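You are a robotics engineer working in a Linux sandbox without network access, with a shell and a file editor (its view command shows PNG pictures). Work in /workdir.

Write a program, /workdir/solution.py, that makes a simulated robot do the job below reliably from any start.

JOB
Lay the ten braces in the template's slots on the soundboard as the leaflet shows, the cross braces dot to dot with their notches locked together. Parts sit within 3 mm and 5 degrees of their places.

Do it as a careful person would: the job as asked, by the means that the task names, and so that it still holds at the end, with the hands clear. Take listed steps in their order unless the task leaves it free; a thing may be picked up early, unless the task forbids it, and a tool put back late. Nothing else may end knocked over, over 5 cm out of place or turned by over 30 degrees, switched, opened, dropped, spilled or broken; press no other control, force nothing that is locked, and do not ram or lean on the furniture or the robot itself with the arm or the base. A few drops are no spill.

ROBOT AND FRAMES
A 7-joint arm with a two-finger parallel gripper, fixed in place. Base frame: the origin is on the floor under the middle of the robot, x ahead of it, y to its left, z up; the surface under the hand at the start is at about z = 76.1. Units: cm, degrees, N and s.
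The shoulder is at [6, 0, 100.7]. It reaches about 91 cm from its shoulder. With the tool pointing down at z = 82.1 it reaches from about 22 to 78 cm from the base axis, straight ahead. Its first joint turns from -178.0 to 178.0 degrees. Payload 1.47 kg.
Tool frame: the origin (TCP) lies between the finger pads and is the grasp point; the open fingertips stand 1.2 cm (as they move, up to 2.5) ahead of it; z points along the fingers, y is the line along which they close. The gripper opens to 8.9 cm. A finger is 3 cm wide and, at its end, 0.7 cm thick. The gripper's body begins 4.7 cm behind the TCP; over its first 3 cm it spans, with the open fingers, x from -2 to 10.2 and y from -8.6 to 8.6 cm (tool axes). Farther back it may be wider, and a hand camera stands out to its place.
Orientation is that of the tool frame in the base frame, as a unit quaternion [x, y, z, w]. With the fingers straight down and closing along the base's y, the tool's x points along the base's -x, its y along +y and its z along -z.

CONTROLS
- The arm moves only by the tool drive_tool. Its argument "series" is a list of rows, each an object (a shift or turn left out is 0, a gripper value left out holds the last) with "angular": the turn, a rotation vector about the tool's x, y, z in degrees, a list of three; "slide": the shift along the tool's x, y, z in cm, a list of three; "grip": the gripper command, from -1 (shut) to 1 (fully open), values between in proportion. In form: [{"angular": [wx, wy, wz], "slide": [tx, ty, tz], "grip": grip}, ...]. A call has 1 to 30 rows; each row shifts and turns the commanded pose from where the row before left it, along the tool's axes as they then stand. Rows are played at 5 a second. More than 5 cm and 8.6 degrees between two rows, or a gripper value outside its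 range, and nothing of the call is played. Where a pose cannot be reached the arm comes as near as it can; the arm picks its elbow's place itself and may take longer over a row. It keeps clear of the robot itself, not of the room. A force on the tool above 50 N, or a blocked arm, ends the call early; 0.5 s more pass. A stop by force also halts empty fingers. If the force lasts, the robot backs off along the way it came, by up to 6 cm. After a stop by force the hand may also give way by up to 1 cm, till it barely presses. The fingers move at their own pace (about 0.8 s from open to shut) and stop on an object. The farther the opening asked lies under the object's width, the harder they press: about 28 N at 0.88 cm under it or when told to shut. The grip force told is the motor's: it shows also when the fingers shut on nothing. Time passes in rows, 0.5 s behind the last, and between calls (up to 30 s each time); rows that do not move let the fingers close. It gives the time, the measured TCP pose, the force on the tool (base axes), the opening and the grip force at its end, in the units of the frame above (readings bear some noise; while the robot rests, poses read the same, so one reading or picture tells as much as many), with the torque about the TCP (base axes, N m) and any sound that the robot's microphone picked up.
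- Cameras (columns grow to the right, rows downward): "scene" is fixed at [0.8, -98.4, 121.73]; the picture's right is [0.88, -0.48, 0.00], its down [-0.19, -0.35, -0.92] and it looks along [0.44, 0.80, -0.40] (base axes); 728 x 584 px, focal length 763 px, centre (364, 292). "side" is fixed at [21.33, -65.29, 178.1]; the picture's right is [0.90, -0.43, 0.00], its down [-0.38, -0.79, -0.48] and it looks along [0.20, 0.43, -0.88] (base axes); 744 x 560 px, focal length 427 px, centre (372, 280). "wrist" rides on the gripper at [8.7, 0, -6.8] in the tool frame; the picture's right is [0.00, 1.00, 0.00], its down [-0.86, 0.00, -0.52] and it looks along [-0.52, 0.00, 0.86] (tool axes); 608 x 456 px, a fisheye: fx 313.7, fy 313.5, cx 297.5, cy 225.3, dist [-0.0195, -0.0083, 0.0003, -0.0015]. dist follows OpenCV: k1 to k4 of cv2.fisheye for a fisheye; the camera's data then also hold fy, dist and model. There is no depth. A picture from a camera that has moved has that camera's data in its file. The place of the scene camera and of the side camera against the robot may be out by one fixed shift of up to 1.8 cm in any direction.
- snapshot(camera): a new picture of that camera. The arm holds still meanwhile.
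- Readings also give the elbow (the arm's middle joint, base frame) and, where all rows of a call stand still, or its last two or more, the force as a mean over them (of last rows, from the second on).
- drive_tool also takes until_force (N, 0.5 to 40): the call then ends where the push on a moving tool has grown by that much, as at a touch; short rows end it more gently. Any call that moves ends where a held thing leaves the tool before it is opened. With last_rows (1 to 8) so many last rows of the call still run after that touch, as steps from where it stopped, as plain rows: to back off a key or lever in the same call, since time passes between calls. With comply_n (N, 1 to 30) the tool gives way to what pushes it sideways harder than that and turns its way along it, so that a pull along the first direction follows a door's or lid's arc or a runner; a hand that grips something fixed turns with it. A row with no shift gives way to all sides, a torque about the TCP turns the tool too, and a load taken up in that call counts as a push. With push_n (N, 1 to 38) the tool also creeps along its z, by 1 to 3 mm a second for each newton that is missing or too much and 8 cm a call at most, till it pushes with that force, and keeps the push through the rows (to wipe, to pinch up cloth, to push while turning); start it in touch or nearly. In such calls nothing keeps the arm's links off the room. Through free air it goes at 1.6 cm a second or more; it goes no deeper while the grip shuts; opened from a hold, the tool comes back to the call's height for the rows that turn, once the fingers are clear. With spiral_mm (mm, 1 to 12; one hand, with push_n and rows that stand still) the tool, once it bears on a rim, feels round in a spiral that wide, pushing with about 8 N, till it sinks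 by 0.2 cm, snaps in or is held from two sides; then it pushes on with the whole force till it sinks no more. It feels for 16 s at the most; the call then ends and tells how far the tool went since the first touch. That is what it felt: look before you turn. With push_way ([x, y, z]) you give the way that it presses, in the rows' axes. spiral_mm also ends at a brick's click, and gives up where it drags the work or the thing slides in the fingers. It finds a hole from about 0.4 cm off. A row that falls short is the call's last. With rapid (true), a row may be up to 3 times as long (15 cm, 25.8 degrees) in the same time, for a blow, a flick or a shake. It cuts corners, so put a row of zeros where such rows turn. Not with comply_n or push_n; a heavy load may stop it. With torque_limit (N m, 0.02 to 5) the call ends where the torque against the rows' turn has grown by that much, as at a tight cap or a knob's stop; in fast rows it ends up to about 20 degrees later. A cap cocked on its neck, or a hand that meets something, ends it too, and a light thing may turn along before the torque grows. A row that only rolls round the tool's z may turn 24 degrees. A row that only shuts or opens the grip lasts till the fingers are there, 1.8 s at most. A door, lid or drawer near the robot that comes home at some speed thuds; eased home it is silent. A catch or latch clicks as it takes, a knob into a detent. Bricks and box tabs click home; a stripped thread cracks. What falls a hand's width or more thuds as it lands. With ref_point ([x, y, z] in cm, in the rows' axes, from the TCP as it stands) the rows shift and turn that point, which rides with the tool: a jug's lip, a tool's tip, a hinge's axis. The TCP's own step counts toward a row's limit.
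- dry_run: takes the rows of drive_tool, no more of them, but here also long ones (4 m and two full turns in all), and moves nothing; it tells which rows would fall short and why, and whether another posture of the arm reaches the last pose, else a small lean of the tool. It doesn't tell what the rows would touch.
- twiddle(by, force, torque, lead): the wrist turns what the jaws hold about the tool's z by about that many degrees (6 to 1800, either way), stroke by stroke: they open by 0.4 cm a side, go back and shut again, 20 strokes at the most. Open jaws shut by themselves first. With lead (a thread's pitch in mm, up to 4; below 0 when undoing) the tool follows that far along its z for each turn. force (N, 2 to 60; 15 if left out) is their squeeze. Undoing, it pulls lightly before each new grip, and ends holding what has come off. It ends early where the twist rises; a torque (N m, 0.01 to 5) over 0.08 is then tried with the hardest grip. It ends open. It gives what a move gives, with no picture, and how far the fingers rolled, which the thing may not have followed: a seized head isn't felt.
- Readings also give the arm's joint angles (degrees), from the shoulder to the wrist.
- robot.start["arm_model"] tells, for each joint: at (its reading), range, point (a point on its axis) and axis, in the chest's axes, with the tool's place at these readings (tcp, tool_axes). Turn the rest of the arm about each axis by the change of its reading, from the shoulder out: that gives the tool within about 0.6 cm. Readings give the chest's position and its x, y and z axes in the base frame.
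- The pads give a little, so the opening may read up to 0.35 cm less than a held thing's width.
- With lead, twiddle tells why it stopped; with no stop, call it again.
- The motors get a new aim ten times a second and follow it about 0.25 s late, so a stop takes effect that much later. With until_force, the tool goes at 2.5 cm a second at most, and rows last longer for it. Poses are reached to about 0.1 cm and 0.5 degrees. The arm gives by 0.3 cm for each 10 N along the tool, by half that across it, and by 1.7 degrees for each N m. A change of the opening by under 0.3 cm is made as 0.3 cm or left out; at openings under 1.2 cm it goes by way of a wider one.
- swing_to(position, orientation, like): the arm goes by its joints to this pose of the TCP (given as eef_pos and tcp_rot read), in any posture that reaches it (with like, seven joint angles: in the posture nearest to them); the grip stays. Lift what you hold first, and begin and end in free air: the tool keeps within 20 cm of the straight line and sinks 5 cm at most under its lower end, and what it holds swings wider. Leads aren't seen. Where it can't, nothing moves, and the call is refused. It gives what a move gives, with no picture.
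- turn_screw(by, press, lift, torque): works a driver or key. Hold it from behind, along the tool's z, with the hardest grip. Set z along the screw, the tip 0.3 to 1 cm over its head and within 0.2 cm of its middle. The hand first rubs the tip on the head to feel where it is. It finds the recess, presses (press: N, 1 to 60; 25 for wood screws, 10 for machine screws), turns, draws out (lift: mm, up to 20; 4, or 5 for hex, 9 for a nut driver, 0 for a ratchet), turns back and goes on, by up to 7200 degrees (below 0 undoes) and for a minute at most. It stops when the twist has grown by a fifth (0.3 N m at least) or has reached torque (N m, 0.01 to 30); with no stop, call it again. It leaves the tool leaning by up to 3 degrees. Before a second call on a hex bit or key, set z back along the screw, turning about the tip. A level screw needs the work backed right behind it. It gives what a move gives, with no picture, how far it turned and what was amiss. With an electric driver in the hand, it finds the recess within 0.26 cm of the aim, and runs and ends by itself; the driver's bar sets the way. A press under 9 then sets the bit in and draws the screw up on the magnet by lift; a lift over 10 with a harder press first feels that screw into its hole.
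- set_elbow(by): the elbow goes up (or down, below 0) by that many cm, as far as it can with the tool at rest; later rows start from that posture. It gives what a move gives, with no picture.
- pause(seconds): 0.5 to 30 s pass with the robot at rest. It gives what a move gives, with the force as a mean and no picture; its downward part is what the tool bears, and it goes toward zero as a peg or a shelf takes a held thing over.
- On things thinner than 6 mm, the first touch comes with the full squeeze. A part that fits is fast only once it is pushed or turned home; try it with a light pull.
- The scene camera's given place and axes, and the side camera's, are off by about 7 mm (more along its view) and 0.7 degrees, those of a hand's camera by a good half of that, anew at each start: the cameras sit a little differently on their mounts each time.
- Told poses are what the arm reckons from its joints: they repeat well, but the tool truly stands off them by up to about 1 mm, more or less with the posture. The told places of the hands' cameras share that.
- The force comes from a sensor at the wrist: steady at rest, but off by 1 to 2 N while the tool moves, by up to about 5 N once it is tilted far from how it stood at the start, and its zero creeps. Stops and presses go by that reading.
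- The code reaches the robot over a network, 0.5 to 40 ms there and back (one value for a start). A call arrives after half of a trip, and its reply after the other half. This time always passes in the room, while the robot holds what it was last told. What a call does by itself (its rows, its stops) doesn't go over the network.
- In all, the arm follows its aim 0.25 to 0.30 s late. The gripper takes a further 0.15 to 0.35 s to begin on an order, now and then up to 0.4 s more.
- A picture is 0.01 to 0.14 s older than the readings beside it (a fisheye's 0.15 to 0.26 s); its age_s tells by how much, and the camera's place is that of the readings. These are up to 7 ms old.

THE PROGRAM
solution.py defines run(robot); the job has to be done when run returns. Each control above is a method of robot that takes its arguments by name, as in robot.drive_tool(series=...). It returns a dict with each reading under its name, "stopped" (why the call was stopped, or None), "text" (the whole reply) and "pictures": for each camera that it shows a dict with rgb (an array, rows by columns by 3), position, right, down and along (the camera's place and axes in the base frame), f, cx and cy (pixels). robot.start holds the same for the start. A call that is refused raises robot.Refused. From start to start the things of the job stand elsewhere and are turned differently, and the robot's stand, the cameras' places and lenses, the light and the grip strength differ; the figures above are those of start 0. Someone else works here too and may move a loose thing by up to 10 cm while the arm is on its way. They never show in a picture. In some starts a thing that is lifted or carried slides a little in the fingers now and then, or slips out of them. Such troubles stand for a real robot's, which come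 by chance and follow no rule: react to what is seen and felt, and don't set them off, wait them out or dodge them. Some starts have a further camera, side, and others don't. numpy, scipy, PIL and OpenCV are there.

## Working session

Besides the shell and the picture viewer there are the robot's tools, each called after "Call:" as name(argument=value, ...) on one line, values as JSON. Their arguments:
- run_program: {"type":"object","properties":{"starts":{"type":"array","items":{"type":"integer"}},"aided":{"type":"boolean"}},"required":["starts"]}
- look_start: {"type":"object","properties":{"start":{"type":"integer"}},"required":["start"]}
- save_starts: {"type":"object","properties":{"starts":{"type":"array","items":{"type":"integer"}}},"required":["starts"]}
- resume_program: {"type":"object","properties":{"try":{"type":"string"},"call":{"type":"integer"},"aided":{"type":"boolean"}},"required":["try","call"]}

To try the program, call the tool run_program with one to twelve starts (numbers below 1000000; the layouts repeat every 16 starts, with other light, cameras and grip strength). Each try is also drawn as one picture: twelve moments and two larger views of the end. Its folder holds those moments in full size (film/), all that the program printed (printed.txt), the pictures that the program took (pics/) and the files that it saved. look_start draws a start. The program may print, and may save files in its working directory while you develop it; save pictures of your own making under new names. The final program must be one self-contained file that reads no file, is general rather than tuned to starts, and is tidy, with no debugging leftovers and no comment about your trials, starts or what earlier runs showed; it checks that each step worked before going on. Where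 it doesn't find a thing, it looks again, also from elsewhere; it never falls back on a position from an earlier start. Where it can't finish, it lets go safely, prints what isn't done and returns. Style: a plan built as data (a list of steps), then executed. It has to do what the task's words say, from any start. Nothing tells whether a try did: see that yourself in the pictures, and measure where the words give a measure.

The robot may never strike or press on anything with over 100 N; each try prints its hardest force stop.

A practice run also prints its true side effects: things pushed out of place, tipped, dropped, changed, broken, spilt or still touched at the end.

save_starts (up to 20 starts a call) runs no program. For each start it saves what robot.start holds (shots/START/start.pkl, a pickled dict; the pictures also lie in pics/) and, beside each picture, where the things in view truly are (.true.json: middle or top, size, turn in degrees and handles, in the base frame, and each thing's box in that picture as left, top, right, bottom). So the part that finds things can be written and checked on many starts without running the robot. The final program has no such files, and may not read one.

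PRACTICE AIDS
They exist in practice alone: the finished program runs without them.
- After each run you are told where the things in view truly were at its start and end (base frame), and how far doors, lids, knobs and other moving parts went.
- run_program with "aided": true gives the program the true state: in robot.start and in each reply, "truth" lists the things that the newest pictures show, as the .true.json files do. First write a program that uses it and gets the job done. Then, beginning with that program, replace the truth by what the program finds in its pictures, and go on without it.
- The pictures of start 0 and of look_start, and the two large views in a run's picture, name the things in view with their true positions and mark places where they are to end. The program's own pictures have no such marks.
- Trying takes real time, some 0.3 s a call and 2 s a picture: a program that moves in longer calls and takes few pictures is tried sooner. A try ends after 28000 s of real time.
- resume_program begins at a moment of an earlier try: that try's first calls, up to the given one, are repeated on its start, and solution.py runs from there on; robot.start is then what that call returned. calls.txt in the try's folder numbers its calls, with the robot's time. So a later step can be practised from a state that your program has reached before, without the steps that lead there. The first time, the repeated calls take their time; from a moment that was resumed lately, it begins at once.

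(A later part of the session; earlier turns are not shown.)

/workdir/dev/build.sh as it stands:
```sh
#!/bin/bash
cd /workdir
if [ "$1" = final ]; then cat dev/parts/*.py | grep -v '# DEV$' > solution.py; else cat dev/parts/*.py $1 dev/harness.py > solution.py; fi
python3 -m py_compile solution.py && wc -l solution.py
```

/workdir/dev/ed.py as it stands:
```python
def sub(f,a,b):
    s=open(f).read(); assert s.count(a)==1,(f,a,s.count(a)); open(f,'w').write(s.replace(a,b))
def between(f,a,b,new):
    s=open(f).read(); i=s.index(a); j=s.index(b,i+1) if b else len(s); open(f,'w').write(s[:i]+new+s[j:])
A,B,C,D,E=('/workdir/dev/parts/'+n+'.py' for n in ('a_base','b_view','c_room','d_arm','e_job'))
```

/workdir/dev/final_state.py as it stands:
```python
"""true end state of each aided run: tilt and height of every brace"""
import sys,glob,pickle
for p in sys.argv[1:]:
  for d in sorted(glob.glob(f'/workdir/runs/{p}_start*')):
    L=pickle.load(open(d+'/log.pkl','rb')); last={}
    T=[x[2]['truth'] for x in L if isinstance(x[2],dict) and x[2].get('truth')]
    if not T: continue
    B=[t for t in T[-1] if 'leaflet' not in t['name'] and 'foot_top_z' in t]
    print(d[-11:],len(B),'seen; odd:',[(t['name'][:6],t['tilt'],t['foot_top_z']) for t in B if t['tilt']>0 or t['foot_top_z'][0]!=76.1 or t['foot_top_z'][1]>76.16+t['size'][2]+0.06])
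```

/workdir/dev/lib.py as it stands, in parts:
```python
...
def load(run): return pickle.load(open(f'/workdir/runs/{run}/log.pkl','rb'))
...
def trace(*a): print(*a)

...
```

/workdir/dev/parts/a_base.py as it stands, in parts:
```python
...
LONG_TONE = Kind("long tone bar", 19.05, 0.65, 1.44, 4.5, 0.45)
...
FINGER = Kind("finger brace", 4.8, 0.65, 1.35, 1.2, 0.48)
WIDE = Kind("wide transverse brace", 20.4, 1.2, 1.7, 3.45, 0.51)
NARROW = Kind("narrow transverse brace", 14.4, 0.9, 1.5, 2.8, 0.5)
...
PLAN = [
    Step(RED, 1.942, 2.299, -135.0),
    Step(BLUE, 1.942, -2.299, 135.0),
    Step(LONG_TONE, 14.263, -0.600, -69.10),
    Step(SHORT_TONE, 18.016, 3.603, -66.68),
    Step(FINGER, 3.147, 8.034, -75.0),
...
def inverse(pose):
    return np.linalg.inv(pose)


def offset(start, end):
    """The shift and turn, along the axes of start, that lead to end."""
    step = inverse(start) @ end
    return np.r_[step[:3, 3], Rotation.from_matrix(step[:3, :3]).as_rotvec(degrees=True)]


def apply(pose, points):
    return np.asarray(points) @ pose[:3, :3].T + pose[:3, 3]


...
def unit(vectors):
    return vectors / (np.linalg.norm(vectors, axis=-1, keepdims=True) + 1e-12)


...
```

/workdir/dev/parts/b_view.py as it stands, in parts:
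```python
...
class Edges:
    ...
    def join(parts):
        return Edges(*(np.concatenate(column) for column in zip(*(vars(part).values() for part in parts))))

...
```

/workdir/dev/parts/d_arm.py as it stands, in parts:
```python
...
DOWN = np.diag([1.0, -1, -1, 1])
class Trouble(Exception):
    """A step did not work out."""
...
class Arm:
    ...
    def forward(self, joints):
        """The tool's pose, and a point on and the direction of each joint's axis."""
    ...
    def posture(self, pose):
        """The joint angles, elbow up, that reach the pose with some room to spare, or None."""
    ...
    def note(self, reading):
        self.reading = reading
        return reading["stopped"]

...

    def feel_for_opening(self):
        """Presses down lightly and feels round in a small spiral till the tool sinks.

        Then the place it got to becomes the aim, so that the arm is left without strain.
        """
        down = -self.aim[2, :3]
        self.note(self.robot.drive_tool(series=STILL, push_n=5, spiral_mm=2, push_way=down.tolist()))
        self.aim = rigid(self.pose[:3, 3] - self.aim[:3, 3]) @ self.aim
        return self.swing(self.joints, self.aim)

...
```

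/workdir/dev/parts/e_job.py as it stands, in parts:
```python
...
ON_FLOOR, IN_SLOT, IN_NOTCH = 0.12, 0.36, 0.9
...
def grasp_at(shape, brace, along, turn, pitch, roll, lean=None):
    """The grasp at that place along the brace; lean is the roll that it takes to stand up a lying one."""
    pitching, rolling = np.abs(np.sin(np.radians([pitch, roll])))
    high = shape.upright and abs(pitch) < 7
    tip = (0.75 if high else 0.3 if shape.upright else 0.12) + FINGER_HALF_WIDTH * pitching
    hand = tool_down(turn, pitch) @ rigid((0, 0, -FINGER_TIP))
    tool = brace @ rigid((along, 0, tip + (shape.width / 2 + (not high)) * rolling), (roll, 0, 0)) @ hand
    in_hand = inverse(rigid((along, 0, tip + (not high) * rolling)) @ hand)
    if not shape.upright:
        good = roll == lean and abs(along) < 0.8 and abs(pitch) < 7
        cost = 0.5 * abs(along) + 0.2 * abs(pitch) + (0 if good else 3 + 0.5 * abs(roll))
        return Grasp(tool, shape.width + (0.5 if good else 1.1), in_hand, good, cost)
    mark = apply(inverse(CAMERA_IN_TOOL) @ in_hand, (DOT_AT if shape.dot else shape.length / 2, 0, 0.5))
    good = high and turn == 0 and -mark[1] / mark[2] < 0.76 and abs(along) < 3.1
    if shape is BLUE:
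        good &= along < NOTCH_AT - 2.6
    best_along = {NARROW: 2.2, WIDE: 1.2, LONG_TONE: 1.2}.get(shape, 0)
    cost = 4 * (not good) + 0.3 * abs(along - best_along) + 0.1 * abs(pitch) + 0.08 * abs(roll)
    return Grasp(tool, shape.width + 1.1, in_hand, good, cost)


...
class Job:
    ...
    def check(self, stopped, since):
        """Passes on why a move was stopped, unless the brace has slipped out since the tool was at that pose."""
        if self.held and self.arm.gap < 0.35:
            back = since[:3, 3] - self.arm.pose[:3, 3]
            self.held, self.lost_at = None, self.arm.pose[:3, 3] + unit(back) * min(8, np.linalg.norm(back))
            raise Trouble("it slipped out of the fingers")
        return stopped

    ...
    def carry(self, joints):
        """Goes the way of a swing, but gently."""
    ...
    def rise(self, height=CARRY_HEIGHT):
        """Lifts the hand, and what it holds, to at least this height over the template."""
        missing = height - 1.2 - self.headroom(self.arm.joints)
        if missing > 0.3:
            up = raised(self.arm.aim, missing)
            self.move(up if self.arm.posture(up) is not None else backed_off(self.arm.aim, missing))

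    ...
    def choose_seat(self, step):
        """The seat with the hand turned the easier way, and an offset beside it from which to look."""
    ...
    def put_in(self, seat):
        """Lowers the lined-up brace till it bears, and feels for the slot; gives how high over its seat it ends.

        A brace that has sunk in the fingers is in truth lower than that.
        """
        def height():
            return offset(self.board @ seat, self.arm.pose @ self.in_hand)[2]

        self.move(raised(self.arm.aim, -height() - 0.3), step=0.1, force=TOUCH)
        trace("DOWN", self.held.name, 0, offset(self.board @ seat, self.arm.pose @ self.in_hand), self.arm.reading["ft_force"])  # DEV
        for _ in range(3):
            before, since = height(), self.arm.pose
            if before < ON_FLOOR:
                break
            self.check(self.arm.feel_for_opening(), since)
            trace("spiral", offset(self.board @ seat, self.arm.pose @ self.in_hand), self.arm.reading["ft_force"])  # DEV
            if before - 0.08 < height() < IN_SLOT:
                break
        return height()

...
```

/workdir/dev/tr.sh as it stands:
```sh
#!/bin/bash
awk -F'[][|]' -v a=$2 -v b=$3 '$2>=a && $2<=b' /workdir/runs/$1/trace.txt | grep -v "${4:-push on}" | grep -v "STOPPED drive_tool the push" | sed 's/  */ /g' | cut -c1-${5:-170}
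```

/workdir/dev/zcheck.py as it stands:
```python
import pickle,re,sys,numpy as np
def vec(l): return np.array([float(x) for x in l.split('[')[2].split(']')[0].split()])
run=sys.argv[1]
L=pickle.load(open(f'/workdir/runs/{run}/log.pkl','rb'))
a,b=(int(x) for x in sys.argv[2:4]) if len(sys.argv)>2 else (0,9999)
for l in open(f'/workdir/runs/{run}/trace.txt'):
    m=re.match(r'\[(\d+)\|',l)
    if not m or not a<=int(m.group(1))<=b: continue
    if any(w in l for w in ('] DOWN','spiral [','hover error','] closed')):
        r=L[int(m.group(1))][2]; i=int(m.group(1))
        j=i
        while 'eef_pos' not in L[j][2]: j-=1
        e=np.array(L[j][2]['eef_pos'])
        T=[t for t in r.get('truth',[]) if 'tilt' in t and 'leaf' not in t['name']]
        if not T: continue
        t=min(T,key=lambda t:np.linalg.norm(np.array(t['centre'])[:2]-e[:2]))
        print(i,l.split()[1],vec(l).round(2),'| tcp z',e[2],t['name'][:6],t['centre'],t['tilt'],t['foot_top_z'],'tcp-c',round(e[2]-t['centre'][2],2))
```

Call:
run_program(starts=[16,20,23,24,25,26,27,28,29,30,31,19], aided=true)

```text
start 16: the program ran to its end; ended at 440 s after 290 calls; force stops 0; side effects: none; picture: runs/027_start16/film.png
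truly, at the start (base frame, cm): red-dotted cross brace middle [46.1, 29.1, 74.8], turned -7.0 degrees; blue-dotted cross brace middle [37.8, 22.1, 74.8], turned 10.0 degrees; long tone bar middle [45.5, 45.5, 74.7], turned 54.0 degrees; short tone bar middle [57.5, -46.6, 74.7], turned -170.0 degrees; wide transverse brace middle [35.1, -35.6, 74.8], turned -7.0 degrees; narrow transverse brace middle [70.9, -33.5, 74.7], turned 26.0 degrees; finger brace middle [40.3, -56.9, 74.7], turned 50.0 degrees; finger brace middle [25.9, -41.3, 74.7], turned 145.0 degrees; finger brace middle [39.9, -50.9, 74.7], turned 95.0 degrees; finger brace middle [30.3, -30.3, 74.7], turned -36.0 degrees
truly, at the end (base frame, cm): red-dotted cross brace middle [39.1, -4.2, 76.9], turned -45.0 degrees; blue-dotted cross brace middle [43.7, -4.2, 76.9], turned -135.0 degrees; long tone bar middle [42.1, 8.1, 76.8], turned 21.0 degrees; short tone bar middle [38.0, 11.9, 76.8], turned -157.0 degrees; wide transverse brace middle [41.4, -20.2, 76.9], turned 0.0 degrees; narrow transverse brace middle [41.5, -24.4, 76.8], turned 180.0 degrees; finger brace middle [52.5, 0.1, 76.8], turned -15.0 degrees; finger brace middle [30.4, 0.0, 76.8], turned 15.0 degrees; finger brace middle [49.6, -3.0, 76.8], turned 165.0 degrees; finger brace middle [33.5, -3.1, 76.8], turned 15.0 degrees; leaflet middle [75.8, 1.8, 87.3], turned -77.0 degrees
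All ten braces sit in their slots.

start 20: the program ran to its end; ended at 483 s after 319 calls; force stops 0; side effects: none; picture: runs/027_start20/film.png
truly, at the start (base frame, cm): red-dotted cross brace middle [24.0, 50.3, 74.8], turned 45.0 degrees; blue-dotted cross brace middle [19.1, 51.8, 74.8], turned 45.0 degrees; long tone bar middle [19.3, 70.9, 74.7], turned -79.0 degrees; short tone bar middle [83.2, 13.4, 74.7], turned -153.0 degrees; wide transverse brace middle [65.4, 10.8, 74.8], turned 40.0 degrees; narrow transverse brace middle [59.8, -3.3, 74.7], turned -51.0 degrees; finger brace middle [36.0, 14.5, 74.7], turned -80.0 degrees; finger brace middle [56.9, -7.7, 74.7], turned 159.0 degrees; finger brace middle [41.6, 6.5, 74.7], turned 153.0 degrees; finger brace middle [82.6, 3.6, 74.7], turned -55.0 degrees
truly, at the end (base frame, cm): red-dotted cross brace middle [41.3, 28.3, 76.9], turned 0.0 degrees; blue-dotted cross brace middle [44.6, 31.5, 76.9], turned -90.0 degrees; long tone bar middle [34.6, 39.0, 76.8], turned -114.0 degrees; short tone bar middle [29.0, 38.8, 76.8], turned -112.0 degrees; wide transverse brace middle [54.2, 18.6, 76.9], turned 45.0 degrees; narrow transverse brace middle [57.3, 15.6, 76.8], turned 45.0 degrees; finger brace middle [36.4, 25.1, 76.8], turned -120.0 degrees; finger brace middle [47.8, 36.4, 76.8], turned -150.0 degrees; finger brace middle [32.0, 25.0, 76.8], turned -120.0 degrees; finger brace middle [47.7, 40.6, 76.8], turned 30.0 degrees; leaflet middle [67.0, 45.2, 87.3], turned -48.0 degrees
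The short tone bar: it has slid in the fingers.
All ten braces sit in their slots.

start 23: the program ran to its end; ended at 485 s after 329 calls; force stops 0; side effects: none; picture: runs/027_start23/film.png
truly, at the start (base frame, cm): red-dotted cross brace middle [40.5, 35.0, 74.8], turned 0.0 degrees; blue-dotted cross brace middle [42.6, 31.8, 74.8], turned 178.0 degrees; long tone bar middle [40.9, 44.5, 74.7], turned 170.0 degrees; short tone bar middle [64.0, -36.7, 74.7], turned -128.0 degrees; wide transverse brace middle [37.9, -46.3, 74.8], turned -172.0 degrees; narrow transverse brace middle [38.1, -25.8, 74.7], turned -4.0 degrees; finger brace middle [29.1, -31.9, 74.7], turned -78.0 degrees; finger brace middle [50.2, -28.8, 74.7], turned -132.0 degrees; finger brace middle [47.1, -21.8, 74.7], turned 9.0 degrees; finger brace middle [26.8, -23.8, 74.7], turned 31.0 degrees; leaflet middle [71.1, 16.0, 87.3], turned -86.0 degrees
truly, at the end (base frame, cm): red-dotted cross brace middle [39.2, 5.8, 76.9], turned -45.0 degrees; blue-dotted cross brace middle [43.8, 5.8, 76.9], turned -135.0 degrees; long tone bar middle [42.1, 18.1, 76.8], turned -159.0 degrees; short tone bar middle [37.9, 21.9, 76.8], turned -157.0 degrees; wide transverse brace middle [41.4, -10.2, 76.9], turned -180.0 degrees; narrow transverse brace middle [41.6, -14.4, 76.8], turned 0.0 degrees; finger brace middle [49.6, 7.0, 76.8], turned -15.0 degrees; finger brace middle [52.7, 10.1, 76.8], turned 165.0 degrees; finger brace middle [33.4, 6.9, 76.8], turned 15.0 degrees; finger brace middle [30.3, 10.0, 76.8], turned 15.0 degrees; leaflet middle [71.1, 16.0, 87.3], turned -86.0 degrees
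All ten braces sit in their slots.

start 24: the program ran to its end; ended at 524 s after 365 calls; force stops 0; side effects: none; picture: runs/027_start24/film.png
truly, at the start (base frame, cm): red-dotted cross brace middle [48.6, 17.3, 74.8], turned -2.0 degrees; blue-dotted cross brace middle [36.8, 25.2, 74.8], turned 7.0 degrees; long tone bar middle [50.6, 33.1, 74.7], turned 157.0 degrees; short tone bar middle [36.4, -59.5, 74.7], turned -45.0 degrees; wide transverse brace middle [58.4, -47.1, 74.8], turned 0.0 degrees; narrow transverse brace middle [51.2, -39.8, 74.7], turned -1.0 degrees; finger brace middle [24.2, -33.2, 74.7], turned 105.0 degrees; finger brace middle [30.1, -35.0, 74.7], turned 168.0 degrees; finger brace middle [38.9, -39.7, 74.7], turned -127.0 degrees; finger brace middle [33.8, -44.2, 74.7], turned -9.0 degrees; leaflet middle [73.5, -9.6, 87.3], turned -75.0 degrees
truly, at the end (base frame, cm): red-dotted cross brace middle [39.2, -9.2, 76.9], turned -45.0 degrees; blue-dotted cross brace middle [43.8, -9.2, 76.9], turned -135.0 degrees; long tone bar middle [42.1, 3.1, 76.8], turned -159.0 degrees; short tone bar middle [37.8, 6.8, 76.8], turned 23.0 degrees; wide transverse brace middle [41.5, -25.2, 76.9], turned 0.0 degrees; narrow transverse brace middle [41.6, -29.5, 76.8], turned 0.0 degrees; finger brace middle [33.5, -8.0, 76.8], turned -165.0 degrees; finger brace middle [30.3, -5.0, 76.8], turned 15.0 degrees; finger brace middle [49.5, -8.1, 76.8], turned -15.0 degrees; finger brace middle [52.6, -5.0, 76.8], turned -15.0 degrees; leaflet middle [73.5, -9.6, 87.3], turned -75.0 degrees
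The finger brace: it slipped out of the fingers.
All ten braces sit in their slots.

start 25: the program ran to its end; ended at 431 s after 296 calls; force stops 0; side effects: none; picture: runs/027_start25/film.png
truly, at the start (base frame, cm): red-dotted cross brace middle [14.8, 59.3, 74.8], turned -134.0 degrees; blue-dotted cross brace middle [15.8, 68.1, 74.8], turned 40.0 degrees; long tone bar middle [4.6, 71.4, 74.7], turned -127.0 degrees; short tone bar middle [62.7, 2.1, 74.7], turned 41.0 degrees; wide transverse brace middle [62.0, 8.2, 74.8], turned 46.0 degrees; narrow transverse brace middle [71.1, 38.2, 74.7], turned 53.0 degrees; finger brace middle [61.3, 18.3, 74.7], turned -23.0 degrees; finger brace middle [32.9, 15.2, 74.7], turned 139.0 degrees; finger brace middle [53.7, 13.5, 74.7], turned 41.0 degrees; finger brace middle [72.8, 3.9, 74.7], turned 35.0 degrees
truly, at the end (base frame, cm): red-dotted cross brace middle [34.2, 35.3, 76.9], turned 0.0 degrees; blue-dotted cross brace middle [37.4, 38.5, 76.9], turned -90.0 degrees; long tone bar middle [27.6, 46.1, 76.8], turned -114.0 degrees; short tone bar middle [21.9, 45.8, 76.8], turned 68.0 degrees; wide transverse brace middle [47.2, 25.7, 76.9], turned 45.0 degrees; narrow transverse brace middle [50.1, 22.7, 76.8], turned 45.0 degrees; finger brace middle [40.7, 43.6, 76.8], turned 30.0 degrees; finger brace middle [29.2, 32.1, 76.8], turned -120.0 degrees; finger brace middle [25.1, 32.2, 76.8], turned 60.0 degrees; finger brace middle [40.7, 47.9, 76.8], turned 30.0 degrees; leaflet middle [56.1, 65.6, 87.3], turned -37.0 degrees
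All ten braces sit in their slots.

start 26: the program ran to its end; ended at 600 s after 377 calls; force stops 0; side effects: none; picture: runs/027_start26/film.png
truly, at the start (base frame, cm): red-dotted cross brace middle [46.4, 16.8, 74.8], turned 7.0 degrees; blue-dotted cross brace middle [47.0, 24.1, 74.8], turned -6.0 degrees; long tone bar middle [67.7, 34.6, 74.7], turned 112.0 degrees; short tone bar middle [32.3, -43.0, 74.7], turned -63.0 degrees; wide transverse brace middle [63.0, -17.6, 74.8], turned 81.0 degrees; narrow transverse brace middle [42.6, -49.0, 74.7], turned 53.0 degrees; finger brace middle [47.9, -63.5, 74.7], turned 137.0 degrees; finger brace middle [60.3, -39.6, 74.7], turned 21.0 degrees; finger brace middle [30.1, -31.6, 74.7], turned -35.0 degrees; finger brace middle [64.9, -49.8, 74.7], turned -66.0 degrees; leaflet middle [79.7, -15.0, 87.3], turned -94.0 degrees
truly, at the end (base frame, cm): red-dotted cross brace middle [44.2, -9.1, 76.9], turned -45.0 degrees; blue-dotted cross brace middle [48.8, -9.1, 76.9], turned -135.0 degrees; long tone bar middle [47.0, 3.0, 76.8], turned 21.0 degrees; short tone bar middle [42.8, 6.8, 76.8], turned 23.0 degrees; wide transverse brace middle [46.4, -25.2, 76.9], turned -180.0 degrees; narrow transverse brace middle [46.6, -29.4, 76.8], turned 180.0 degrees; finger brace middle [57.6, -4.9, 76.8], turned 165.0 degrees; finger brace middle [35.4, -5.0, 76.8], turned 15.0 degrees; finger brace middle [38.5, -8.0, 76.8], turned 15.0 degrees; finger brace middle [54.6, -8.1, 76.8], turned -15.0 degrees; leaflet middle [79.7, -15.0, 87.3], turned -94.0 degrees
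The finger brace: it slipped out of the fingers.
The finger brace: it has slid in the fingers.
All ten braces sit in their slots.

start 27: the program ran to its end; ended at 589 s after 348 calls; force stops 0; side effects: none; picture: runs/027_start27/film.png
truly, at the start (base frame, cm): red-dotted cross brace middle [10.0, 64.5, 74.8], turned 63.0 degrees; blue-dotted cross brace middle [-0.5, 72.2, 74.8], turned 23.0 degrees; long tone bar middle [18.1, 59.9, 74.7], turned 46.0 degrees; short tone bar middle [55.8, 40.5, 74.7], turned 151.0 degrees; wide transverse brace middle [73.7, 30.7, 74.8], turned -116.0 degrees; narrow transverse brace middle [79.4, 5.5, 74.7], turned 38.0 degrees; finger brace middle [54.8, -4.2, 74.7], turned -95.0 degrees; finger brace middle [58.6, 18.1, 74.7], turned 77.0 degrees; finger brace middle [64.9, -3.7, 74.7], turned 118.0 degrees; finger brace middle [52.5, 11.4, 74.7], turned -9.0 degrees
truly, at the end (base frame, cm): red-dotted cross brace middle [34.2, 35.3, 76.9], turned 0.0 degrees; blue-dotted cross brace middle [37.4, 38.5, 76.9], turned -90.0 degrees; long tone bar middle [27.5, 46.1, 76.8], turned 66.0 degrees; short tone bar middle [21.9, 45.8, 76.8], turned -112.0 degrees; wide transverse brace middle [47.1, 25.6, 76.9], turned 45.0 degrees; narrow transverse brace middle [50.2, 22.8, 76.8], turned -135.0 degrees; finger brace middle [40.7, 47.9, 76.8], turned -150.0 degrees; finger brace middle [25.0, 32.2, 76.8], turned 60.0 degrees; finger brace middle [40.7, 43.6, 76.8], turned -150.0 degrees; finger brace middle [29.4, 32.2, 76.8], turned 60.0 degrees; leaflet middle [59.9, 62.7, 87.3], turned -58.0 degrees
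The narrow transverse brace does not sit well in its slot.
All ten braces sit in their slots.

start 28: the program ran to its end; ended at 465 s after 307 calls; force stops 0; side effects: none; picture: runs/027_start28/film.png
truly, at the start (base frame, cm): red-dotted cross brace middle [45.6, 47.3, 74.8], turned -166.0 degrees; blue-dotted cross brace middle [48.2, 28.0, 74.8], turned 4.0 degrees; long tone bar middle [54.0, 23.4, 74.7], turned -2.0 degrees; short tone bar middle [63.7, -43.7, 74.7], turned 6.0 degrees; wide transverse brace middle [48.6, -33.6, 74.8], turned -7.0 degrees; narrow transverse brace middle [58.8, -56.1, 74.7], turned -90.0 degrees; finger brace middle [41.9, -43.6, 74.7], turned -164.0 degrees; finger brace middle [29.9, -13.2, 74.7], turned 115.0 degrees; finger brace middle [36.1, -51.7, 74.7], turned -178.0 degrees; finger brace middle [53.1, -43.0, 74.7], turned -77.0 degrees
truly, at the end (base frame, cm): red-dotted cross brace middle [44.2, -4.2, 76.9], turned -45.0 degrees; blue-dotted cross brace middle [48.8, -4.2, 76.9], turned -135.0 degrees; long tone bar middle [47.0, 8.1, 76.8], turned 21.0 degrees; short tone bar middle [42.8, 11.9, 76.8], turned 23.0 degrees; wide transverse brace middle [46.5, -20.2, 76.9], turned 0.0 degrees; narrow transverse brace middle [46.5, -24.4, 76.8], turned 180.0 degrees; finger brace middle [54.5, -3.0, 76.8], turned 165.0 degrees; finger brace middle [38.5, -3.0, 76.8], turned -165.0 degrees; finger brace middle [57.6, 0.0, 76.8], turned 165.0 degrees; finger brace middle [35.4, 0.0, 76.8], turned 15.0 degrees; leaflet middle [83.5, -5.4, 87.3], turned -71.0 degrees
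All ten braces sit in their slots.

start 29: the program ran to its end; ended at 443 s after 309 calls; force stops 0; side effects: none; picture: runs/027_start29/film.png
truly, at the start (base frame, cm): red-dotted cross brace middle [22.8, 57.9, 74.8], turned 49.0 degrees; blue-dotted cross brace middle [17.0, 60.0, 74.8], turned 47.0 degrees; long tone bar middle [7.7, 65.5, 74.7], turned -173.0 degrees; short tone bar middle [74.7, -2.8, 74.7], turned -146.0 degrees; wide transverse brace middle [65.6, 13.8, 74.8], turned -85.0 degrees; narrow transverse brace middle [78.9, 7.3, 74.7], turned -134.0 degrees; finger brace middle [65.5, -6.8, 74.7], turned -42.0 degrees; finger brace middle [42.5, 4.5, 74.7], turned 136.0 degrees; finger brace middle [30.7, 18.7, 74.7], turned 145.0 degrees; finger brace middle [59.5, 1.2, 74.7], turned 156.0 degrees
truly, at the end (base frame, cm): red-dotted cross brace middle [37.8, 31.9, 76.9], turned 0.0 degrees; blue-dotted cross brace middle [41.0, 35.1, 76.9], turned -90.0 degrees; long tone bar middle [31.1, 42.6, 76.8], turned -114.0 degrees; short tone bar middle [25.5, 42.2, 76.8], turned -112.0 degrees; wide transverse brace middle [50.7, 22.2, 76.9], turned -135.0 degrees; narrow transverse brace middle [53.7, 19.2, 76.8], turned 45.0 degrees; finger brace middle [44.2, 44.4, 76.8], turned 30.0 degrees; finger brace middle [28.6, 28.7, 76.8], turned -120.0 degrees; finger brace middle [32.9, 28.6, 76.8], turned -120.0 degrees; finger brace middle [44.2, 40.0, 76.8], turned -150.0 degrees; leaflet middle [65.9, 59.4, 87.3], turned -34.0 degrees
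All ten braces sit in their slots.

start 30: the program ran to its end; ended at 423 s after 287 calls; force stops 0; side effects: none; picture: runs/027_start30/film.png
truly, at the start (base frame, cm): red-dotted cross brace middle [42.9, 36.8, 74.8], turned 1.0 degrees; blue-dotted cross brace middle [44.7, 55.9, 74.8], turned 26.0 degrees; long tone bar middle [42.0, 43.7, 74.7], turned -21.0 degrees; short tone bar middle [55.2, -33.1, 74.7], turned -33.0 degrees; wide transverse brace middle [66.7, -16.8, 74.8], turned -86.0 degrees; narrow transverse brace middle [41.3, -39.7, 74.7], turned -70.0 degrees; finger brace middle [31.4, -18.4, 74.7], turned 135.0 degrees; finger brace middle [38.6, -25.5, 74.7], turned 91.0 degrees; finger brace middle [29.4, -4.7, 74.7], turned -44.0 degrees; finger brace middle [34.4, -34.0, 74.7], turned 116.0 degrees; leaflet middle [77.1, 16.6, 87.3], turned -87.0 degrees
truly, at the end (base frame, cm): red-dotted cross brace middle [44.3, 5.8, 76.9], turned -45.0 degrees; blue-dotted cross brace middle [48.8, 5.8, 76.9], turned -135.0 degrees; long tone bar middle [47.1, 18.1, 76.8], turned 21.0 degrees; short tone bar middle [42.9, 21.9, 76.8], turned 23.0 degrees; wide transverse brace middle [46.5, -10.2, 76.9], turned 0.0 degrees; narrow transverse brace middle [46.5, -14.4, 76.8], turned 0.0 degrees; finger brace middle [35.5, 10.0, 76.8], turned -165.0 degrees; finger brace middle [54.6, 6.9, 76.8], turned 165.0 degrees; finger brace middle [38.5, 7.0, 76.8], turned 15.0 degrees; finger brace middle [57.7, 10.0, 76.8], turned 165.0 degrees; leaflet middle [77.1, 16.6, 87.3], turned -87.0 degrees
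All ten braces sit in their slots.

start 31: the program ran to its end; ended at 466 s after 298 calls; force stops 0; side effects: none; picture: runs/027_start31/film.png
truly, at the start (base frame, cm): red-dotted cross brace middle [36.9, 23.7, 74.8], turned 177.0 degrees; blue-dotted cross brace middle [44.2, 33.4, 74.8], turned 1.0 degrees; long tone bar middle [58.7, 40.4, 74.7], turned 6.0 degrees; short tone bar middle [44.8, -52.0, 74.7], turned -46.0 degrees; wide transverse brace middle [48.0, -31.3, 74.8], turned 9.0 degrees; narrow transverse brace middle [57.0, -55.1, 74.7], turned -80.0 degrees; finger brace middle [71.2, -37.9, 74.7], turned -140.0 degrees; finger brace middle [31.1, -52.0, 74.7], turned 62.0 degrees; finger brace middle [53.7, -39.3, 74.7], turned 72.0 degrees; finger brace middle [25.1, -25.1, 74.7], turned -14.0 degrees; leaflet middle [75.4, -9.5, 87.3], turned -105.0 degrees
truly, at the end (base frame, cm): red-dotted cross brace middle [39.2, -4.3, 76.9], turned -45.0 degrees; blue-dotted cross brace middle [43.8, -4.3, 76.9], turned -135.0 degrees; long tone bar middle [42.1, 8.0, 76.8], turned 21.0 degrees; short tone bar middle [37.9, 11.9, 76.8], turned 23.0 degrees; wide transverse brace middle [41.5, -20.2, 76.9], turned 0.0 degrees; narrow transverse brace middle [41.4, -24.4, 76.8], turned -180.0 degrees; finger brace middle [52.7, 0.0, 76.8], turned -15.0 degrees; finger brace middle [49.6, -3.0, 76.8], turned 165.0 degrees; finger brace middle [30.4, 0.0, 76.8], turned 15.0 degrees; finger brace middle [33.5, -3.0, 76.8], turned 15.0 degrees; leaflet middle [75.4, -9.5, 87.3], turned -105.0 degrees
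All ten braces sit in their slots.

start 19: the program ran to its end; ended at 519 s after 332 calls; force stops 0; side effects: none; picture: runs/027_start19/film.png
truly, at the start (base frame, cm): red-dotted cross brace middle [49.1, 32.2, 74.8], turned -1.0 degrees; blue-dotted cross brace middle [53.4, 39.3, 74.8], turned 6.0 degrees; long tone bar middle [64.5, 52.6, 74.7], turned 96.0 degrees; short tone bar middle [44.4, -29.8, 74.7], turned -164.0 degrees; wide transverse brace middle [66.7, -29.5, 74.8], turned -147.0 degrees; narrow transverse brace middle [48.6, -39.9, 74.7], turned -7.0 degrees; finger brace middle [29.8, -3.0, 74.7], turned -31.0 degrees; finger brace middle [32.4, -21.3, 74.7], turned 107.0 degrees; finger brace middle [68.3, -42.4, 74.7], turned 124.0 degrees; finger brace middle [30.3, -43.4, 74.7], turned 87.0 degrees; leaflet middle [80.3, 1.4, 87.3], turned -79.0 degrees
truly, at the end (base frame, cm): red-dotted cross brace middle [44.2, 5.8, 76.9], turned -45.0 degrees; blue-dotted cross brace middle [48.8, 5.8, 76.9], turned -135.0 degrees; long tone bar middle [47.0, 18.0, 76.8], turned -159.0 degrees; short tone bar middle [42.8, 21.8, 76.8], turned -157.0 degrees; wide transverse brace middle [46.5, -10.2, 76.9], turned 180.0 degrees; narrow transverse brace middle [46.6, -14.4, 76.8], turned 0.0 degrees; finger brace middle [38.6, 7.0, 76.8], turned 15.0 degrees; finger brace middle [35.5, 10.0, 76.8], turned -165.0 degrees; finger brace middle [54.4, 7.0, 76.8], turned 165.0 degrees; finger brace middle [57.6, 10.0, 76.8], turned 165.0 degrees; leaflet middle [80.3, 1.4, 87.3], turned -79.0 degrees
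All ten braces sit in their slots.
```

```bash
cd /workdir; python3 dev/final_state.py 027; python3 dev/bias2.py 027; grep -n -E "narrow|=====" runs/027_start27/trace.txt | tail -12 | sed 's/  */ /g' | cut -c1-140
```

```text
027_start16 10 seen; odd: []
027_start19 10 seen; odd: []
027_start20 10 seen; odd: []
027_start23 10 seen; odd: []
027_start24 10 seen; odd: []
027_start25 10 seen; odd: []
027_start26 10 seen; odd: []
027_start27 10 seen; odd: []
027_start28 10 seen; odd: []
027_start29 10 seen; odd: []
027_start30 10 seen; odd: []
027_start31 10 seen; odd: []
red-dotted  11/12 ok [0.013 0.032 0.031]±[0.027 0.023 0.125] blocked [ 0.094  0.003 -0.026]±[0. 0. 0.] spiral end [ 0.083  0.033 -0.141]±[0. 0. 0.]
blue-dotted 8/12 ok [-0.022  0.008  0.02 ]±[0.024 0.026 0.099] blocked [-0.042  0.025  0.102]±[0.045 0.044 0.114] spiral end [-0.061 -0.048 -0.017]±[0.11  0.011 0.114]
long        10/12 ok [ 0.006 -0.003 -0.034]±[0.041 0.026 0.09 ] blocked [-0.032  0.015  0.073]±[0.065 0.025 0.055] spiral end [-0.011 -0.064  0.128]±[0. 0. 0.]
short       5/7 ok [ 0.066  0.012 -0.02 ]±[0.031 0.016 0.152] blocked [ 0.001 -0.001 -0.09 ]±[0.025 0.034 0.057] spiral end [-0.07  -0.005  0.079]±[0.037 0.015 0.113]
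finger      31/47 ok [-0.     0.009  0.043]±[0.035 0.035 0.139] blocked [0.04  0.014 0.106]±[0.052 0.036 0.116] spiral end [-0.075  0.014  0.029]±[0.103 0.05  0.169]
wide        12/12 ok [0.028 0.001 0.033]±[0.049 0.038 0.131] blocked - spiral end -
narrow      5/13 ok [-0.02   0.015 -0.147]±[0.067 0.017 0.136] blocked [ 0.044  0.011 -0.036]±[0.021 0.047 0.262] spiral end [-0.054  0.041 -0.045]±[0.089 0.026 0.176]
115:[187|49] ===== finger brace 303.9
132:[219|56] ===== wide transverse brace 360.4
146:[243|62] ===== narrow transverse brace 397.6
148:[247|63] identify narrow transverse brace True [79.399 5.513 73.762] -142.01 {back:1.00 front:1.00 side:1.00}
150:[250|64] identify narrow transverse brace True [79.596 5.701 73.763] -141.98 {back:1.00 foot:1.00 front:0.00 side:1.00}
157:[263|67] DOWN narrow transverse brace 0 [ 0.093 -0.072 0.424 -0.106 0.044 -0.13 ] [0.0, 0.2, 0.3]
175:[284|72] verify narrow transverse brace [-0.541 -0.069 0.48 -0.07 1.698 -0.076] 265 1.0
176:[284|72] ===== narrow transverse brace 488.3
184:[314|76] identify narrow transverse brace True [56.558 16.892 73.762] 45.24 {back:1.00 front:1.00 side:1.00}
186:[317|77] identify narrow transverse brace True [56.427 16.756 73.762] 45.22 {back:1.00 foot:1.00 front:0.00 side:1.00}
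193:[329|80] DOWN narrow transverse brace 0 [ 0.102 -0.045 0.393 -0.106 0.044 -0.19 ] [0.0, 0.4, 0.2]
211:[348|85] verify narrow transverse brace [-0.091 -0.003 0.256 0.507 0.002 0.229] 266 1.0
```

```bash
cd /workdir; dev/tr.sh 027_start27 243 336 "verify [rblsfw]" 150; python3 dev/zcheck.py 027_start27 250 335 | sed 's/  */ /g'; grep -h "\] board \[" runs/027_start27/trace.txt
```

```text
[243|62] board seen [-0.017 -0.052 0.054 0.081 -0.075 -0.095] 160 0.82
[243|62] seated [-0.131 -0.003 0.014 0.14 0. 0.122] {back:1.00 front:1.00 side:1.00}
[243|62] ===== narrow transverse brace 397.6
[243|62] grasp 1.02 True [-3. 0. -3.22 0. 0. 0. ] [0. 0. 0.] [ 2.881 66.46 0. 46.004 -0.002 67.537 144.808]
[247|63] identify narrow transverse brace True [79.399 5.513 73.762] -142.01 {back:1.00 front:1.00 side:1.00}
[247|63] grasp 1.03 True [-3. 0. -3.22 0. 0. 0. ] [ 0. -0. -0.] [ 2.957 66.311 0. 46.277 -0.002 67.413 144.967]
[250|64] identify narrow transverse brace True [79.596 5.701 73.763] -141.98 {back:1.00 foot:1.00 front:0.00 side:1.00}
[252|64] closed None 0.93 [-0.021 0.031 0.003 -0.108 -0.037 0.096] [0.5, 0.2, 0.1]
[253|65] held [-0.04 -0.057 0. -0. -0. -0.043] {foot:1.00 front:0.00 side:1.00}
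[259|66] board seen [-0.056 -0.022 -0.041 -0.083 0.123 0.09 ] 111 0.75
[262|67] same [ 0. -0.002 -0. 0. 0. -0. ] {foot:1.00 side:0.88}
[262|67] board seen [-0.091 0.021 -0.062 -0.149 0.097 0.149] 170 0.68
[262|67] hover error [ 0.019 0.019 0.929 -0.106 0.13 -0.194]
[263|67] DOWN narrow transverse brace 0 [ 0.093 -0.072 0.424 -0.106 0.044 -0.13 ] [0.0, 0.2, 0.3]
[265|67] spiral [ 0.105 0.003 0.243 -0.193 -0.168 -0.024] [0.4, 0.5, -0.4]
[267|67] spiral [ 0.247 0.035 0.259 0.106 -0.044 0.081] [-0.1, -0.1, 0.7]
[271|68] board seen [-0.08 -0.026 -0.018 -0.133 -0.098 0.053] 71 0.72
[271|68] seated [ 0.276 0.111 0.019 -0.38 -0. -0.193] {back:1.00 foot:0.00 front:1.00 side:1.00}
[284|72] board seen [-0.007 0.008 -0.168 -0.16 0.119 0.062] 265 0.94
[284|72] board seen [-0.01 0.034 -0.137 -0.19 0.079 0.028] 253 0.94
[284|72] board seen [-0.059 -0.007 -0.177 0.106 0.088 -0.107] 268 0.89
[284|72] board seen [-0.007 0.012 -0.174 -0.02 0.235 -0.043] 228 0.93
[284|72] verify narrow transverse brace [-0.541 -0.069 0.48 -0.07 1.698 -0.076] 265 1.0
[284|72] ===== narrow transverse brace 488.3
[287|73] sightings 0 (50.5,23.2,45 L14.1B)
[293|75] fallen [45.622 18.076 77.123] [55.576 28.083 77.426]
[293|75] grasp 3.04 False [ 0. 0. -2.59 0. 0. 0. ] [ 0. 0. -0.] [ 27.229 20.491 0. 122.248 0.641 36.096 -18.436]
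[301|75] closed None 0.93 [ 0.035 -0.035 0.035 -0.077 -0.142 -0.129] [-0.4, 1.0, 0.0]
[303|75] set down [56.617 17.039 73.762] 45.17928362586411
[307|75] set [ 0.025 0.03 -0.553 -0.018 -0.256 -0.105]
[309|75] grasp 0.05 True [-2.2 0. -3.22 0. 0. 0. ] [ 0. 0. -0.] [ 19.62 31.613 0. 108.339 -0. 40.049 -25.556]
[314|76] identify narrow transverse brace True [56.558 16.892 73.762] 45.24 {back:1.00 front:1.00 side:1.00}
[314|76] grasp 0.05 True [-2.2 0. -3.22 0. 0. 0. ] [ 0. -0. -0.] [ 19.5 31.45 0. 108.616 -0. 39.935 -25.737]
[317|77] identify narrow transverse brace True [56.427 16.756 73.762] 45.22 {back:1.00 foot:1.00 front:0.00 side:1.00}
[319|77] closed None 0.87 [-0.01 0.014 -0.028 -0.062 -0.15 -0.067] [0.1, 0.6, -0.1]
[320|78] held [-0.043 -0.077 0. 0. -0. 0.046] {foot:1.00 front:0.00 side:1.00}
[325|79] board seen [-0.038 -0.026 -0.019 -0.118 0.115 0.018] 120 0.78
[328|80] same [-0. -0. 0. 0. -0. -0.] {foot:1.00 side:1.00}
[328|80] board seen [-0.078 -0.028 -0.036 -0.138 0.093 0.086] 185 0.69
[328|80] hover error [-0.022 0.028 0.944 -0.136 0.116 -0.173]
[329|80] DOWN narrow transverse brace 0 [ 0.102 -0.045 0.393 -0.106 0.044 -0.19 ] [0.0, 0.4, 0.2]
[330|80] STOPPED drive_tool stopped in row 2: it sank and bears again, or is held from two sides; the commanded pose is now the measured one
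[331|80] spiral [-0.116 -0.044 0.046 -0.08 0.405 0.215] [-0.3, -0.1, 2.5]
[335|81] board seen [-0.112 -0.037 -0.016 -0.141 -0.096 -0.028] 83 0.61
[335|81] seated [0.022 0.079 0.013 0.071 0. 0.165] {back:1.00 front:1.00 side:1.00}
252 closed [-0.02 0.03 0. -0.11 -0.04 0.1 ] | tcp z 76.98 narrow [79.4, 5.6, 74.8] 0 [74.0, 75.5] tcp-c 2.18
262 hover [ 0.02 0.02 0.93 -0.11 0.13 -0.19] | tcp z 80.01 narrow [50.4, 22.9, 77.8] 0 [77.0, 78.5] tcp-c 2.21
263 DOWN [ 0.09 -0.07 0.42 -0.11 0.04 -0.13] | tcp z 79.5 narrow [50.4, 22.9, 77.3] 0 [76.5, 78.0] tcp-c 2.2
265 spiral [ 0.1 0. 0.24 -0.19 -0.17 -0.02] | tcp z 79.33 narrow [50.4, 23.0, 77.1] 2 [76.1, 78.0] tcp-c 2.23
267 spiral [ 0.25 0.04 0.26 0.11 -0.04 0.08] | tcp z 79.34 narrow [50.5, 23.1, 77.1] 2 [76.1, 78.0] tcp-c 2.24
301 closed [ 0.04 -0.04 0.04 -0.08 -0.14 -0.13] | tcp z 79.18 narrow [50.5, 23.1, 77.1] 2 [76.1, 78.1] tcp-c 2.08
319 closed [-0.01 0.01 -0.03 -0.06 -0.15 -0.07] | tcp z 77.01 narrow [56.6, 16.9, 74.8] 0 [74.0, 75.5] tcp-c 2.21
328 hover [-0.02 0.03 0.94 -0.14 0.12 -0.17] | tcp z 80.06 narrow [50.3, 22.9, 77.8] 0 [77.0, 78.6] tcp-c 2.26
329 DOWN [ 0.1 -0.04 0.39 -0.11 0.04 -0.19] | tcp z 79.5 narrow [50.3, 22.9, 77.2] 0 [76.5, 78.0] tcp-c 2.3
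331 spiral [-0.12 -0.04 0.05 -0.08 0.4 0.22] | tcp z 79.14 narrow [50.2, 22.8, 76.9] 1 [76.1, 77.7] tcp-c 2.24
[3|1] board [36.92  35.103 76.558] 135.30939429371713 [ 0.008  0.002 -0.01  -0.042  0.153  0.012] 0.9103053435114504
[6|2] board [37.273 35.448 76.403] 134.9894898488648 [ 0.007 -0.49   0.123 -0.038  0.214  0.247] 0.9134157944814463
[9|3] board [37.217 35.575 76.397] 134.97669468860786 [-0.123 -0.552  0.12  -0.044  0.247  0.255] 0.9035234899328859
[12|4] board [37.207 35.568 76.362] 135.00921691938453 [-0.143 -0.574  0.156 -0.113  0.281  0.211] 0.9046413502109705
```

```bash
cd /workdir; cat > dev/ident.py <<'E'
import re,glob,sys,numpy as np,collections
def vec(l,k=2): return np.array([float(x) for x in l.split('[')[k].split(']')[0].split()])
R=collections.defaultdict(list)
for p in sys.argv[1:]:
    for d in sorted(glob.glob(f'/workdir/runs/{p}_start*')):
        ids=[];rec=None
        for l in open(d+'/trace.txt'):
            if ' identify ' in l and 'True' in l: ids.append(l)
            if '] grasp' in l: g=vec(l)
            if '] held' in l:
                a,b=ids[-2:]; h=float(b.split(']')[2].split()[0]); u=np.array([np.cos(np.radians(h)),np.sin(np.radians(h))])
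                tags=lambda s:''.join(k[1].upper() if float(v)>.5 else k[1] for k,v in re.findall(r'(\w+):(\d\.\d+)',s) if k in('foot','front','back'))
                rec=f"{g[0]:.1f}|{tags(a)}>{(vec(b)-vec(a))[:2]@u:+.2f}{tags(b)}>{vec(l)[0]:+.2f}{tags(l)}"; k=b.split()[2]
            if '] DOWN' in l and rec: R[k].append(rec+('.' if vec(l)[2]<0.3 else ' X')); rec=None
for k in R:
    if k not in('red-dotted','blue-dotted'): print(k,*R[k][:40],sep='  '); print()
E
python3 dev/ident.py 027 024
```

```text
long  0.0|AR>+0.04aR>-0.05R.  -1.2|AR>+0.04Ar>+0.06R.  -1.3|AR>-0.00aR>+0.02R.  -1.2|AR>+0.01AR>-0.01R.  -1.2|AR>-0.02Ar>+0.04R.  -1.2|AR>+0.03AR>-0.14R.  -1.2|AR>+0.04aR>-0.01R X  -1.2|AR>+0.02aR>-0.00R.  -1.2|AR>-0.01Ar>+0.02R.  -1.2|AR>+0.05AR>-0.01R.  -1.2|AR>+0.01Ar>+0.03R.  -1.2|AR>+0.00Ar>+0.06R.  0.0|AR>+0.02aR>-0.02R X  -1.2|AR>-0.02Ar>+0.03R.  -1.2|AR>-0.00Ar>+0.00R.  -1.2|AR>+0.03Ar>+0.05R.  -1.2|AR>-0.05Ar>-0.00R.  -1.3|AR>-0.04aR>+0.04R.  -1.2|AR>+0.00Ar>+0.02R.

short  0.0|AR>-0.00Ar>-0.05R.  0.0|AR>-0.01Ar>-0.03R.  0.0|AR>+0.02AR>-0.02R.  0.0|AR>+0.01AR>-0.04R.  0.0|AR>-0.06Ar>+0.02R.  0.0|AR>+0.04AR>-0.06R.  0.0|AR>+0.01Ar>+0.01R.  0.0|AR>-0.04Ar>-0.01R.  0.0|AR>-0.09AR>-0.07R X  0.0|AR>-0.05AR>-0.05R.  0.0|AR>+0.04Ar>+0.02R.  0.0|AR>-0.05Ar>+0.06R.  0.0|AR>-0.02Ar>-0.03R X  0.0|AR>-0.06Ar>-0.02R.  0.0|AR>-0.00AR>+0.03R.  0.0|AR>-0.05Ar>-0.03R X  0.0|AR>-0.01AR>+0.05R.  1.2|AR>+0.00Ar>-0.01R X  0.0|AR>+0.01AR>-0.05R X

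finger  0.0|AOR>-0.01AOR>-0.04OR X  0.0|aOR>-0.09AOR>-0.06OR.  0.0|aOR>+0.05AOR>+0.02OR.  0.0|AOR>+0.01AoR>-0.09OR X  0.0|AOR>-0.02AOR>-0.02OR.  0.0|aOR>+0.01AOR>+0.03OR.  0.5|AR>+0.15AoR>+0.08OR X  0.0|AOR>+0.09AOR>+0.01OR.  0.0|AoR>-0.07AoR>-0.01oR.  0.0|aOR>+0.03AOR>-0.02OR X  0.0|AOR>+0.09AOR>-0.05OR.  0.0|aOR>+0.03AOR>-0.04OR X  0.0|AOR>-0.04AOR>-0.05OR X  0.0|AoR>+0.02AoR>-0.08OR X  0.0|AR>+0.04AOR>-0.01OR X  0.0|AR>-0.04AoR>-0.06oR.  0.0|aOR>-0.03AOR>-0.04OR.  0.0|AOR>+0.01AOR>+0.05OR X  0.0|AOR>+0.02AOR>-0.03OR.  0.0|AOR>+0.01AOR>+0.01OR.  0.0|AR>+0.09AOR>+0.12oR X  0.0|AOR>+0.02AOR>-0.17OR.  0.0|AOR>+0.06AOR>-0.12OR.  0.0|AoR>-0.01AOR>-0.10OR.  0.0|AOR>-0.03AOR>-0.05OR.  0.0|AOR>-0.01AoR>+0.01OR X  0.5|AR>+0.05AOR>-0.01OR.  0.0|AoR>-0.03AOR>-0.03OR X  0.0|AOR>+0.03AOR>-0.02OR.  0.0|AoR>-0.06AoR>+0.02oR.  0.0|AOR>+0.06AOR>-0.04OR.  0.0|AOR>-0.20AOR>-0.02OR X  0.0|AOR>-0.05AOR>-0.03OR.  0.0|aOR>+0.00AOR>+0.02OR.  0.0|AOR>+0.04AoR>+0.03OR.  0.0|AOR>-0.00AOR>+0.00OR.  0.0|aOR>-0.00AOR>-0.09OR.  0.0|aOR>-0.00AOR>-0.09OR.  0.0|aOR>+0.01AOR>-0.10OR.  0.0|AR>+0.05AOR>-0.06OR.

wide  -1.2|AR>-0.02AR>-0.02R.  -1.2|AR>-0.03AR>-0.02R.  -1.2|AR>-0.00AR>-0.01R.  -1.2|AR>-0.00AR>-0.01R.  -1.2|AR>-0.05Ar>+0.01R.  -1.2|AR>-0.02AR>-0.10R.  -1.2|AR>+0.00AR>-0.03R.  -1.1|AR>-0.01AR>+0.01R.  -1.2|AR>-0.01AR>+0.04R.  -1.2|AR>+0.02AR>-0.01R.  -1.2|AR>-0.02Ar>-0.01R.  -1.2|AR>-0.08Ar>+0.02R.  -1.2|AR>-0.01Ar>-0.02R.  -1.2|AR>+0.03AR>-0.04R.  -1.2|AR>-0.02AR>-0.02R.  -1.2|AR>-0.05Ar>-0.05R.  -1.2|AR>-0.01Ar>-0.00R.  -2.1|AR>+0.04Ar>+0.03R.  -1.2|AR>-0.01AR>-0.01R X

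narrow  -2.2|AR>-0.09AR>+0.06OR.  -2.2|AR>-0.07Ar>-0.13OR X  -2.2|AR>+0.23aOR>+0.15OR.  -2.2|AR>+0.04AR>+0.01OR.  -2.2|AR>-0.00AR>+0.03OR.  1.1|AR>+0.02AR>-0.10R.  -2.2|AR>+0.16aOR>-0.04Or X  -3.0|AR>-0.27AOr>-0.04Or X  -2.2|AR>-0.19AOr>-0.04Or X  -2.1|AoR>+0.01AoR>-0.03OR X  -3.0|AR>+0.13aOR>-0.04Or X  -2.2|AR>-0.08Ar>-0.01oR X  -2.1|AR>-0.07AOR>+0.02OR X  -2.2|AR>-0.06aR>+0.07OR X  -2.2|AR>-0.13Ar>+0.01oR.  -2.2|AR>-0.12Ar>-0.18OR X  -2.2|AR>+0.03aR>-0.02OR X  -2.1|AR>-0.06AOR>+0.08OR.  -2.2|AR>+0.04AR>-0.05OR X  -2.2|AR>+0.00AR>-0.05OR.
```

```bash
cd /workdir; python3 - <<'E'
exec(open('/workdir/dev/ed.py').read())
sub(E,'{NARROW: 2.2, WIDE: 1.2, LONG_TONE: 1.2}.get(shape, 0)','1.2 if shape in (WIDE, LONG_TONE) else 0')
between(E,'        for _ in range(3):\n            before, since','        return height()','''        for size in (2, 3, 3):
            before, since = height(), self.arm.pose
            if before < ON_FLOOR:
                break
            self.check(self.arm.feel_for_opening(size), since)
            trace("spiral", offset(self.board @ seat, self.arm.pose @ self.in_hand), self.arm.reading["ft_force"])  # DEV
            if size > 2 and before - 0.08 < height() < IN_SLOT:
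                break
''')
sub(D,'def feel_for_opening(self):','def feel_for_opening(self, size):')
sub(D,'in a small spiral till','in a spiral of so many mm till')
sub(D,'spiral_mm=2','spiral_mm=size')
E
cat > dev/x_drop.py <<'E'

_lay = Job.lay
_dropped = set()
def _drop_lay(self, step):
    index = PLAN.index(step)
    rng = np.random.default_rng(int(abs(self.robot.start["eef_pos"][0] * 100 + self.robot.start["eef_pos"][1] * 1e4)) + index + SEED)
    if step in _dropped or rng.random() > (0.3 if step.kind is FINGER else 0.65):
        return _lay(self, step)
    _dropped.add(step)
    seat, beside = self.choose_seat(step)
    goal = self.arm.posture(self.board @ seat @ beside @ inverse(self.in_hand))
    self.rise()
    route = self.route(goal)
    for joints in route[:-1]: self.carry(joints)
    start, share = self.arm.joints, rng.uniform(0.3, 1.0)
    self.carry(start + share * (goal - start))
    since = self.arm.pose
    ahead = self.arm.forward(start + (share + 0.05) * (goal - start))[0]
    way = unit(offset(since, ahead)[:3] * (1, 1, 0))
    self.arm.note(self.robot.drive_tool(series=[{"slide": (way * 0.5).tolist(), "grip": -0.5}] + [{"slide": (way * 1.8).tolist()}] * 4 + [{"grip": -1}] + [{}] * 4))
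    self.arm.aim = self.arm.pose
    trace("DROPPED", step.kind.name, apply(inverse(self.board), since[:3, 3]), self.arm.gap)
    self.check(None, since)
    raise Trouble("experiment: still held")
Job.lay = _drop_lay
SEED = 0
E
cat > dev/drops.py <<'E'
import sys,glob,pickle,re
for p in sys.argv[1:]:
  for d in sorted(glob.glob(f'/workdir/runs/{p}_start*')):
    L=pickle.load(open(d+'/log.pkl','rb')); print('---',d[-11:]); cur=None
    for l in list(open(d+'/trace.txt'))+['[9999|0] ===== end']:
        m=re.match(r'\[(\d+)\|',l)
        if not m: 
            if 'Error' in l: print(l)
            continue
        i=int(m.group(1)); w=l.split()[1]
        if w=='DROPPED':
            if cur: print(cur)
            k=l.split()[2]; seen=None
            for j in range(i+1,len(L)):
                if L[j][0]=='snapshot':
                    import numpy as np
                    e=np.array(L[i][2]['eef_pos']); T=[t for t in L[j][2].get('truth',[]) if t['name'].startswith(k) and (t['tilt']>0 or k!='finger' or t['foot_top_z'][0]!=76.1)]
                    if T: t=min(T,key=lambda t:np.linalg.norm(np.array(t['centre'])-e)); seen=(t['tilt'],t['foot_top_z']); break
            cur=f"{i} {k[:6]} at {re.findall(r'-?\d+(?=\.)',l.split('[')[2])[:2]} {seen}:"
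        elif cur:
            if w in('fallen','turned','set','TROUBLE') and 'set [' not in l and 'slipped' not in l: cur+=' '+(w if w!='TROUBLE' else 'T:'+l.split('TROUBLE')[1].strip()[:22].replace(' ','_'))
            if w=='seated': print(cur,'SEATED',i); cur=None
    if cur: print(cur,'UNRESOLVED')
E
dev/build.sh dev/x_drop.py
```

```text
1745 solution.py
```

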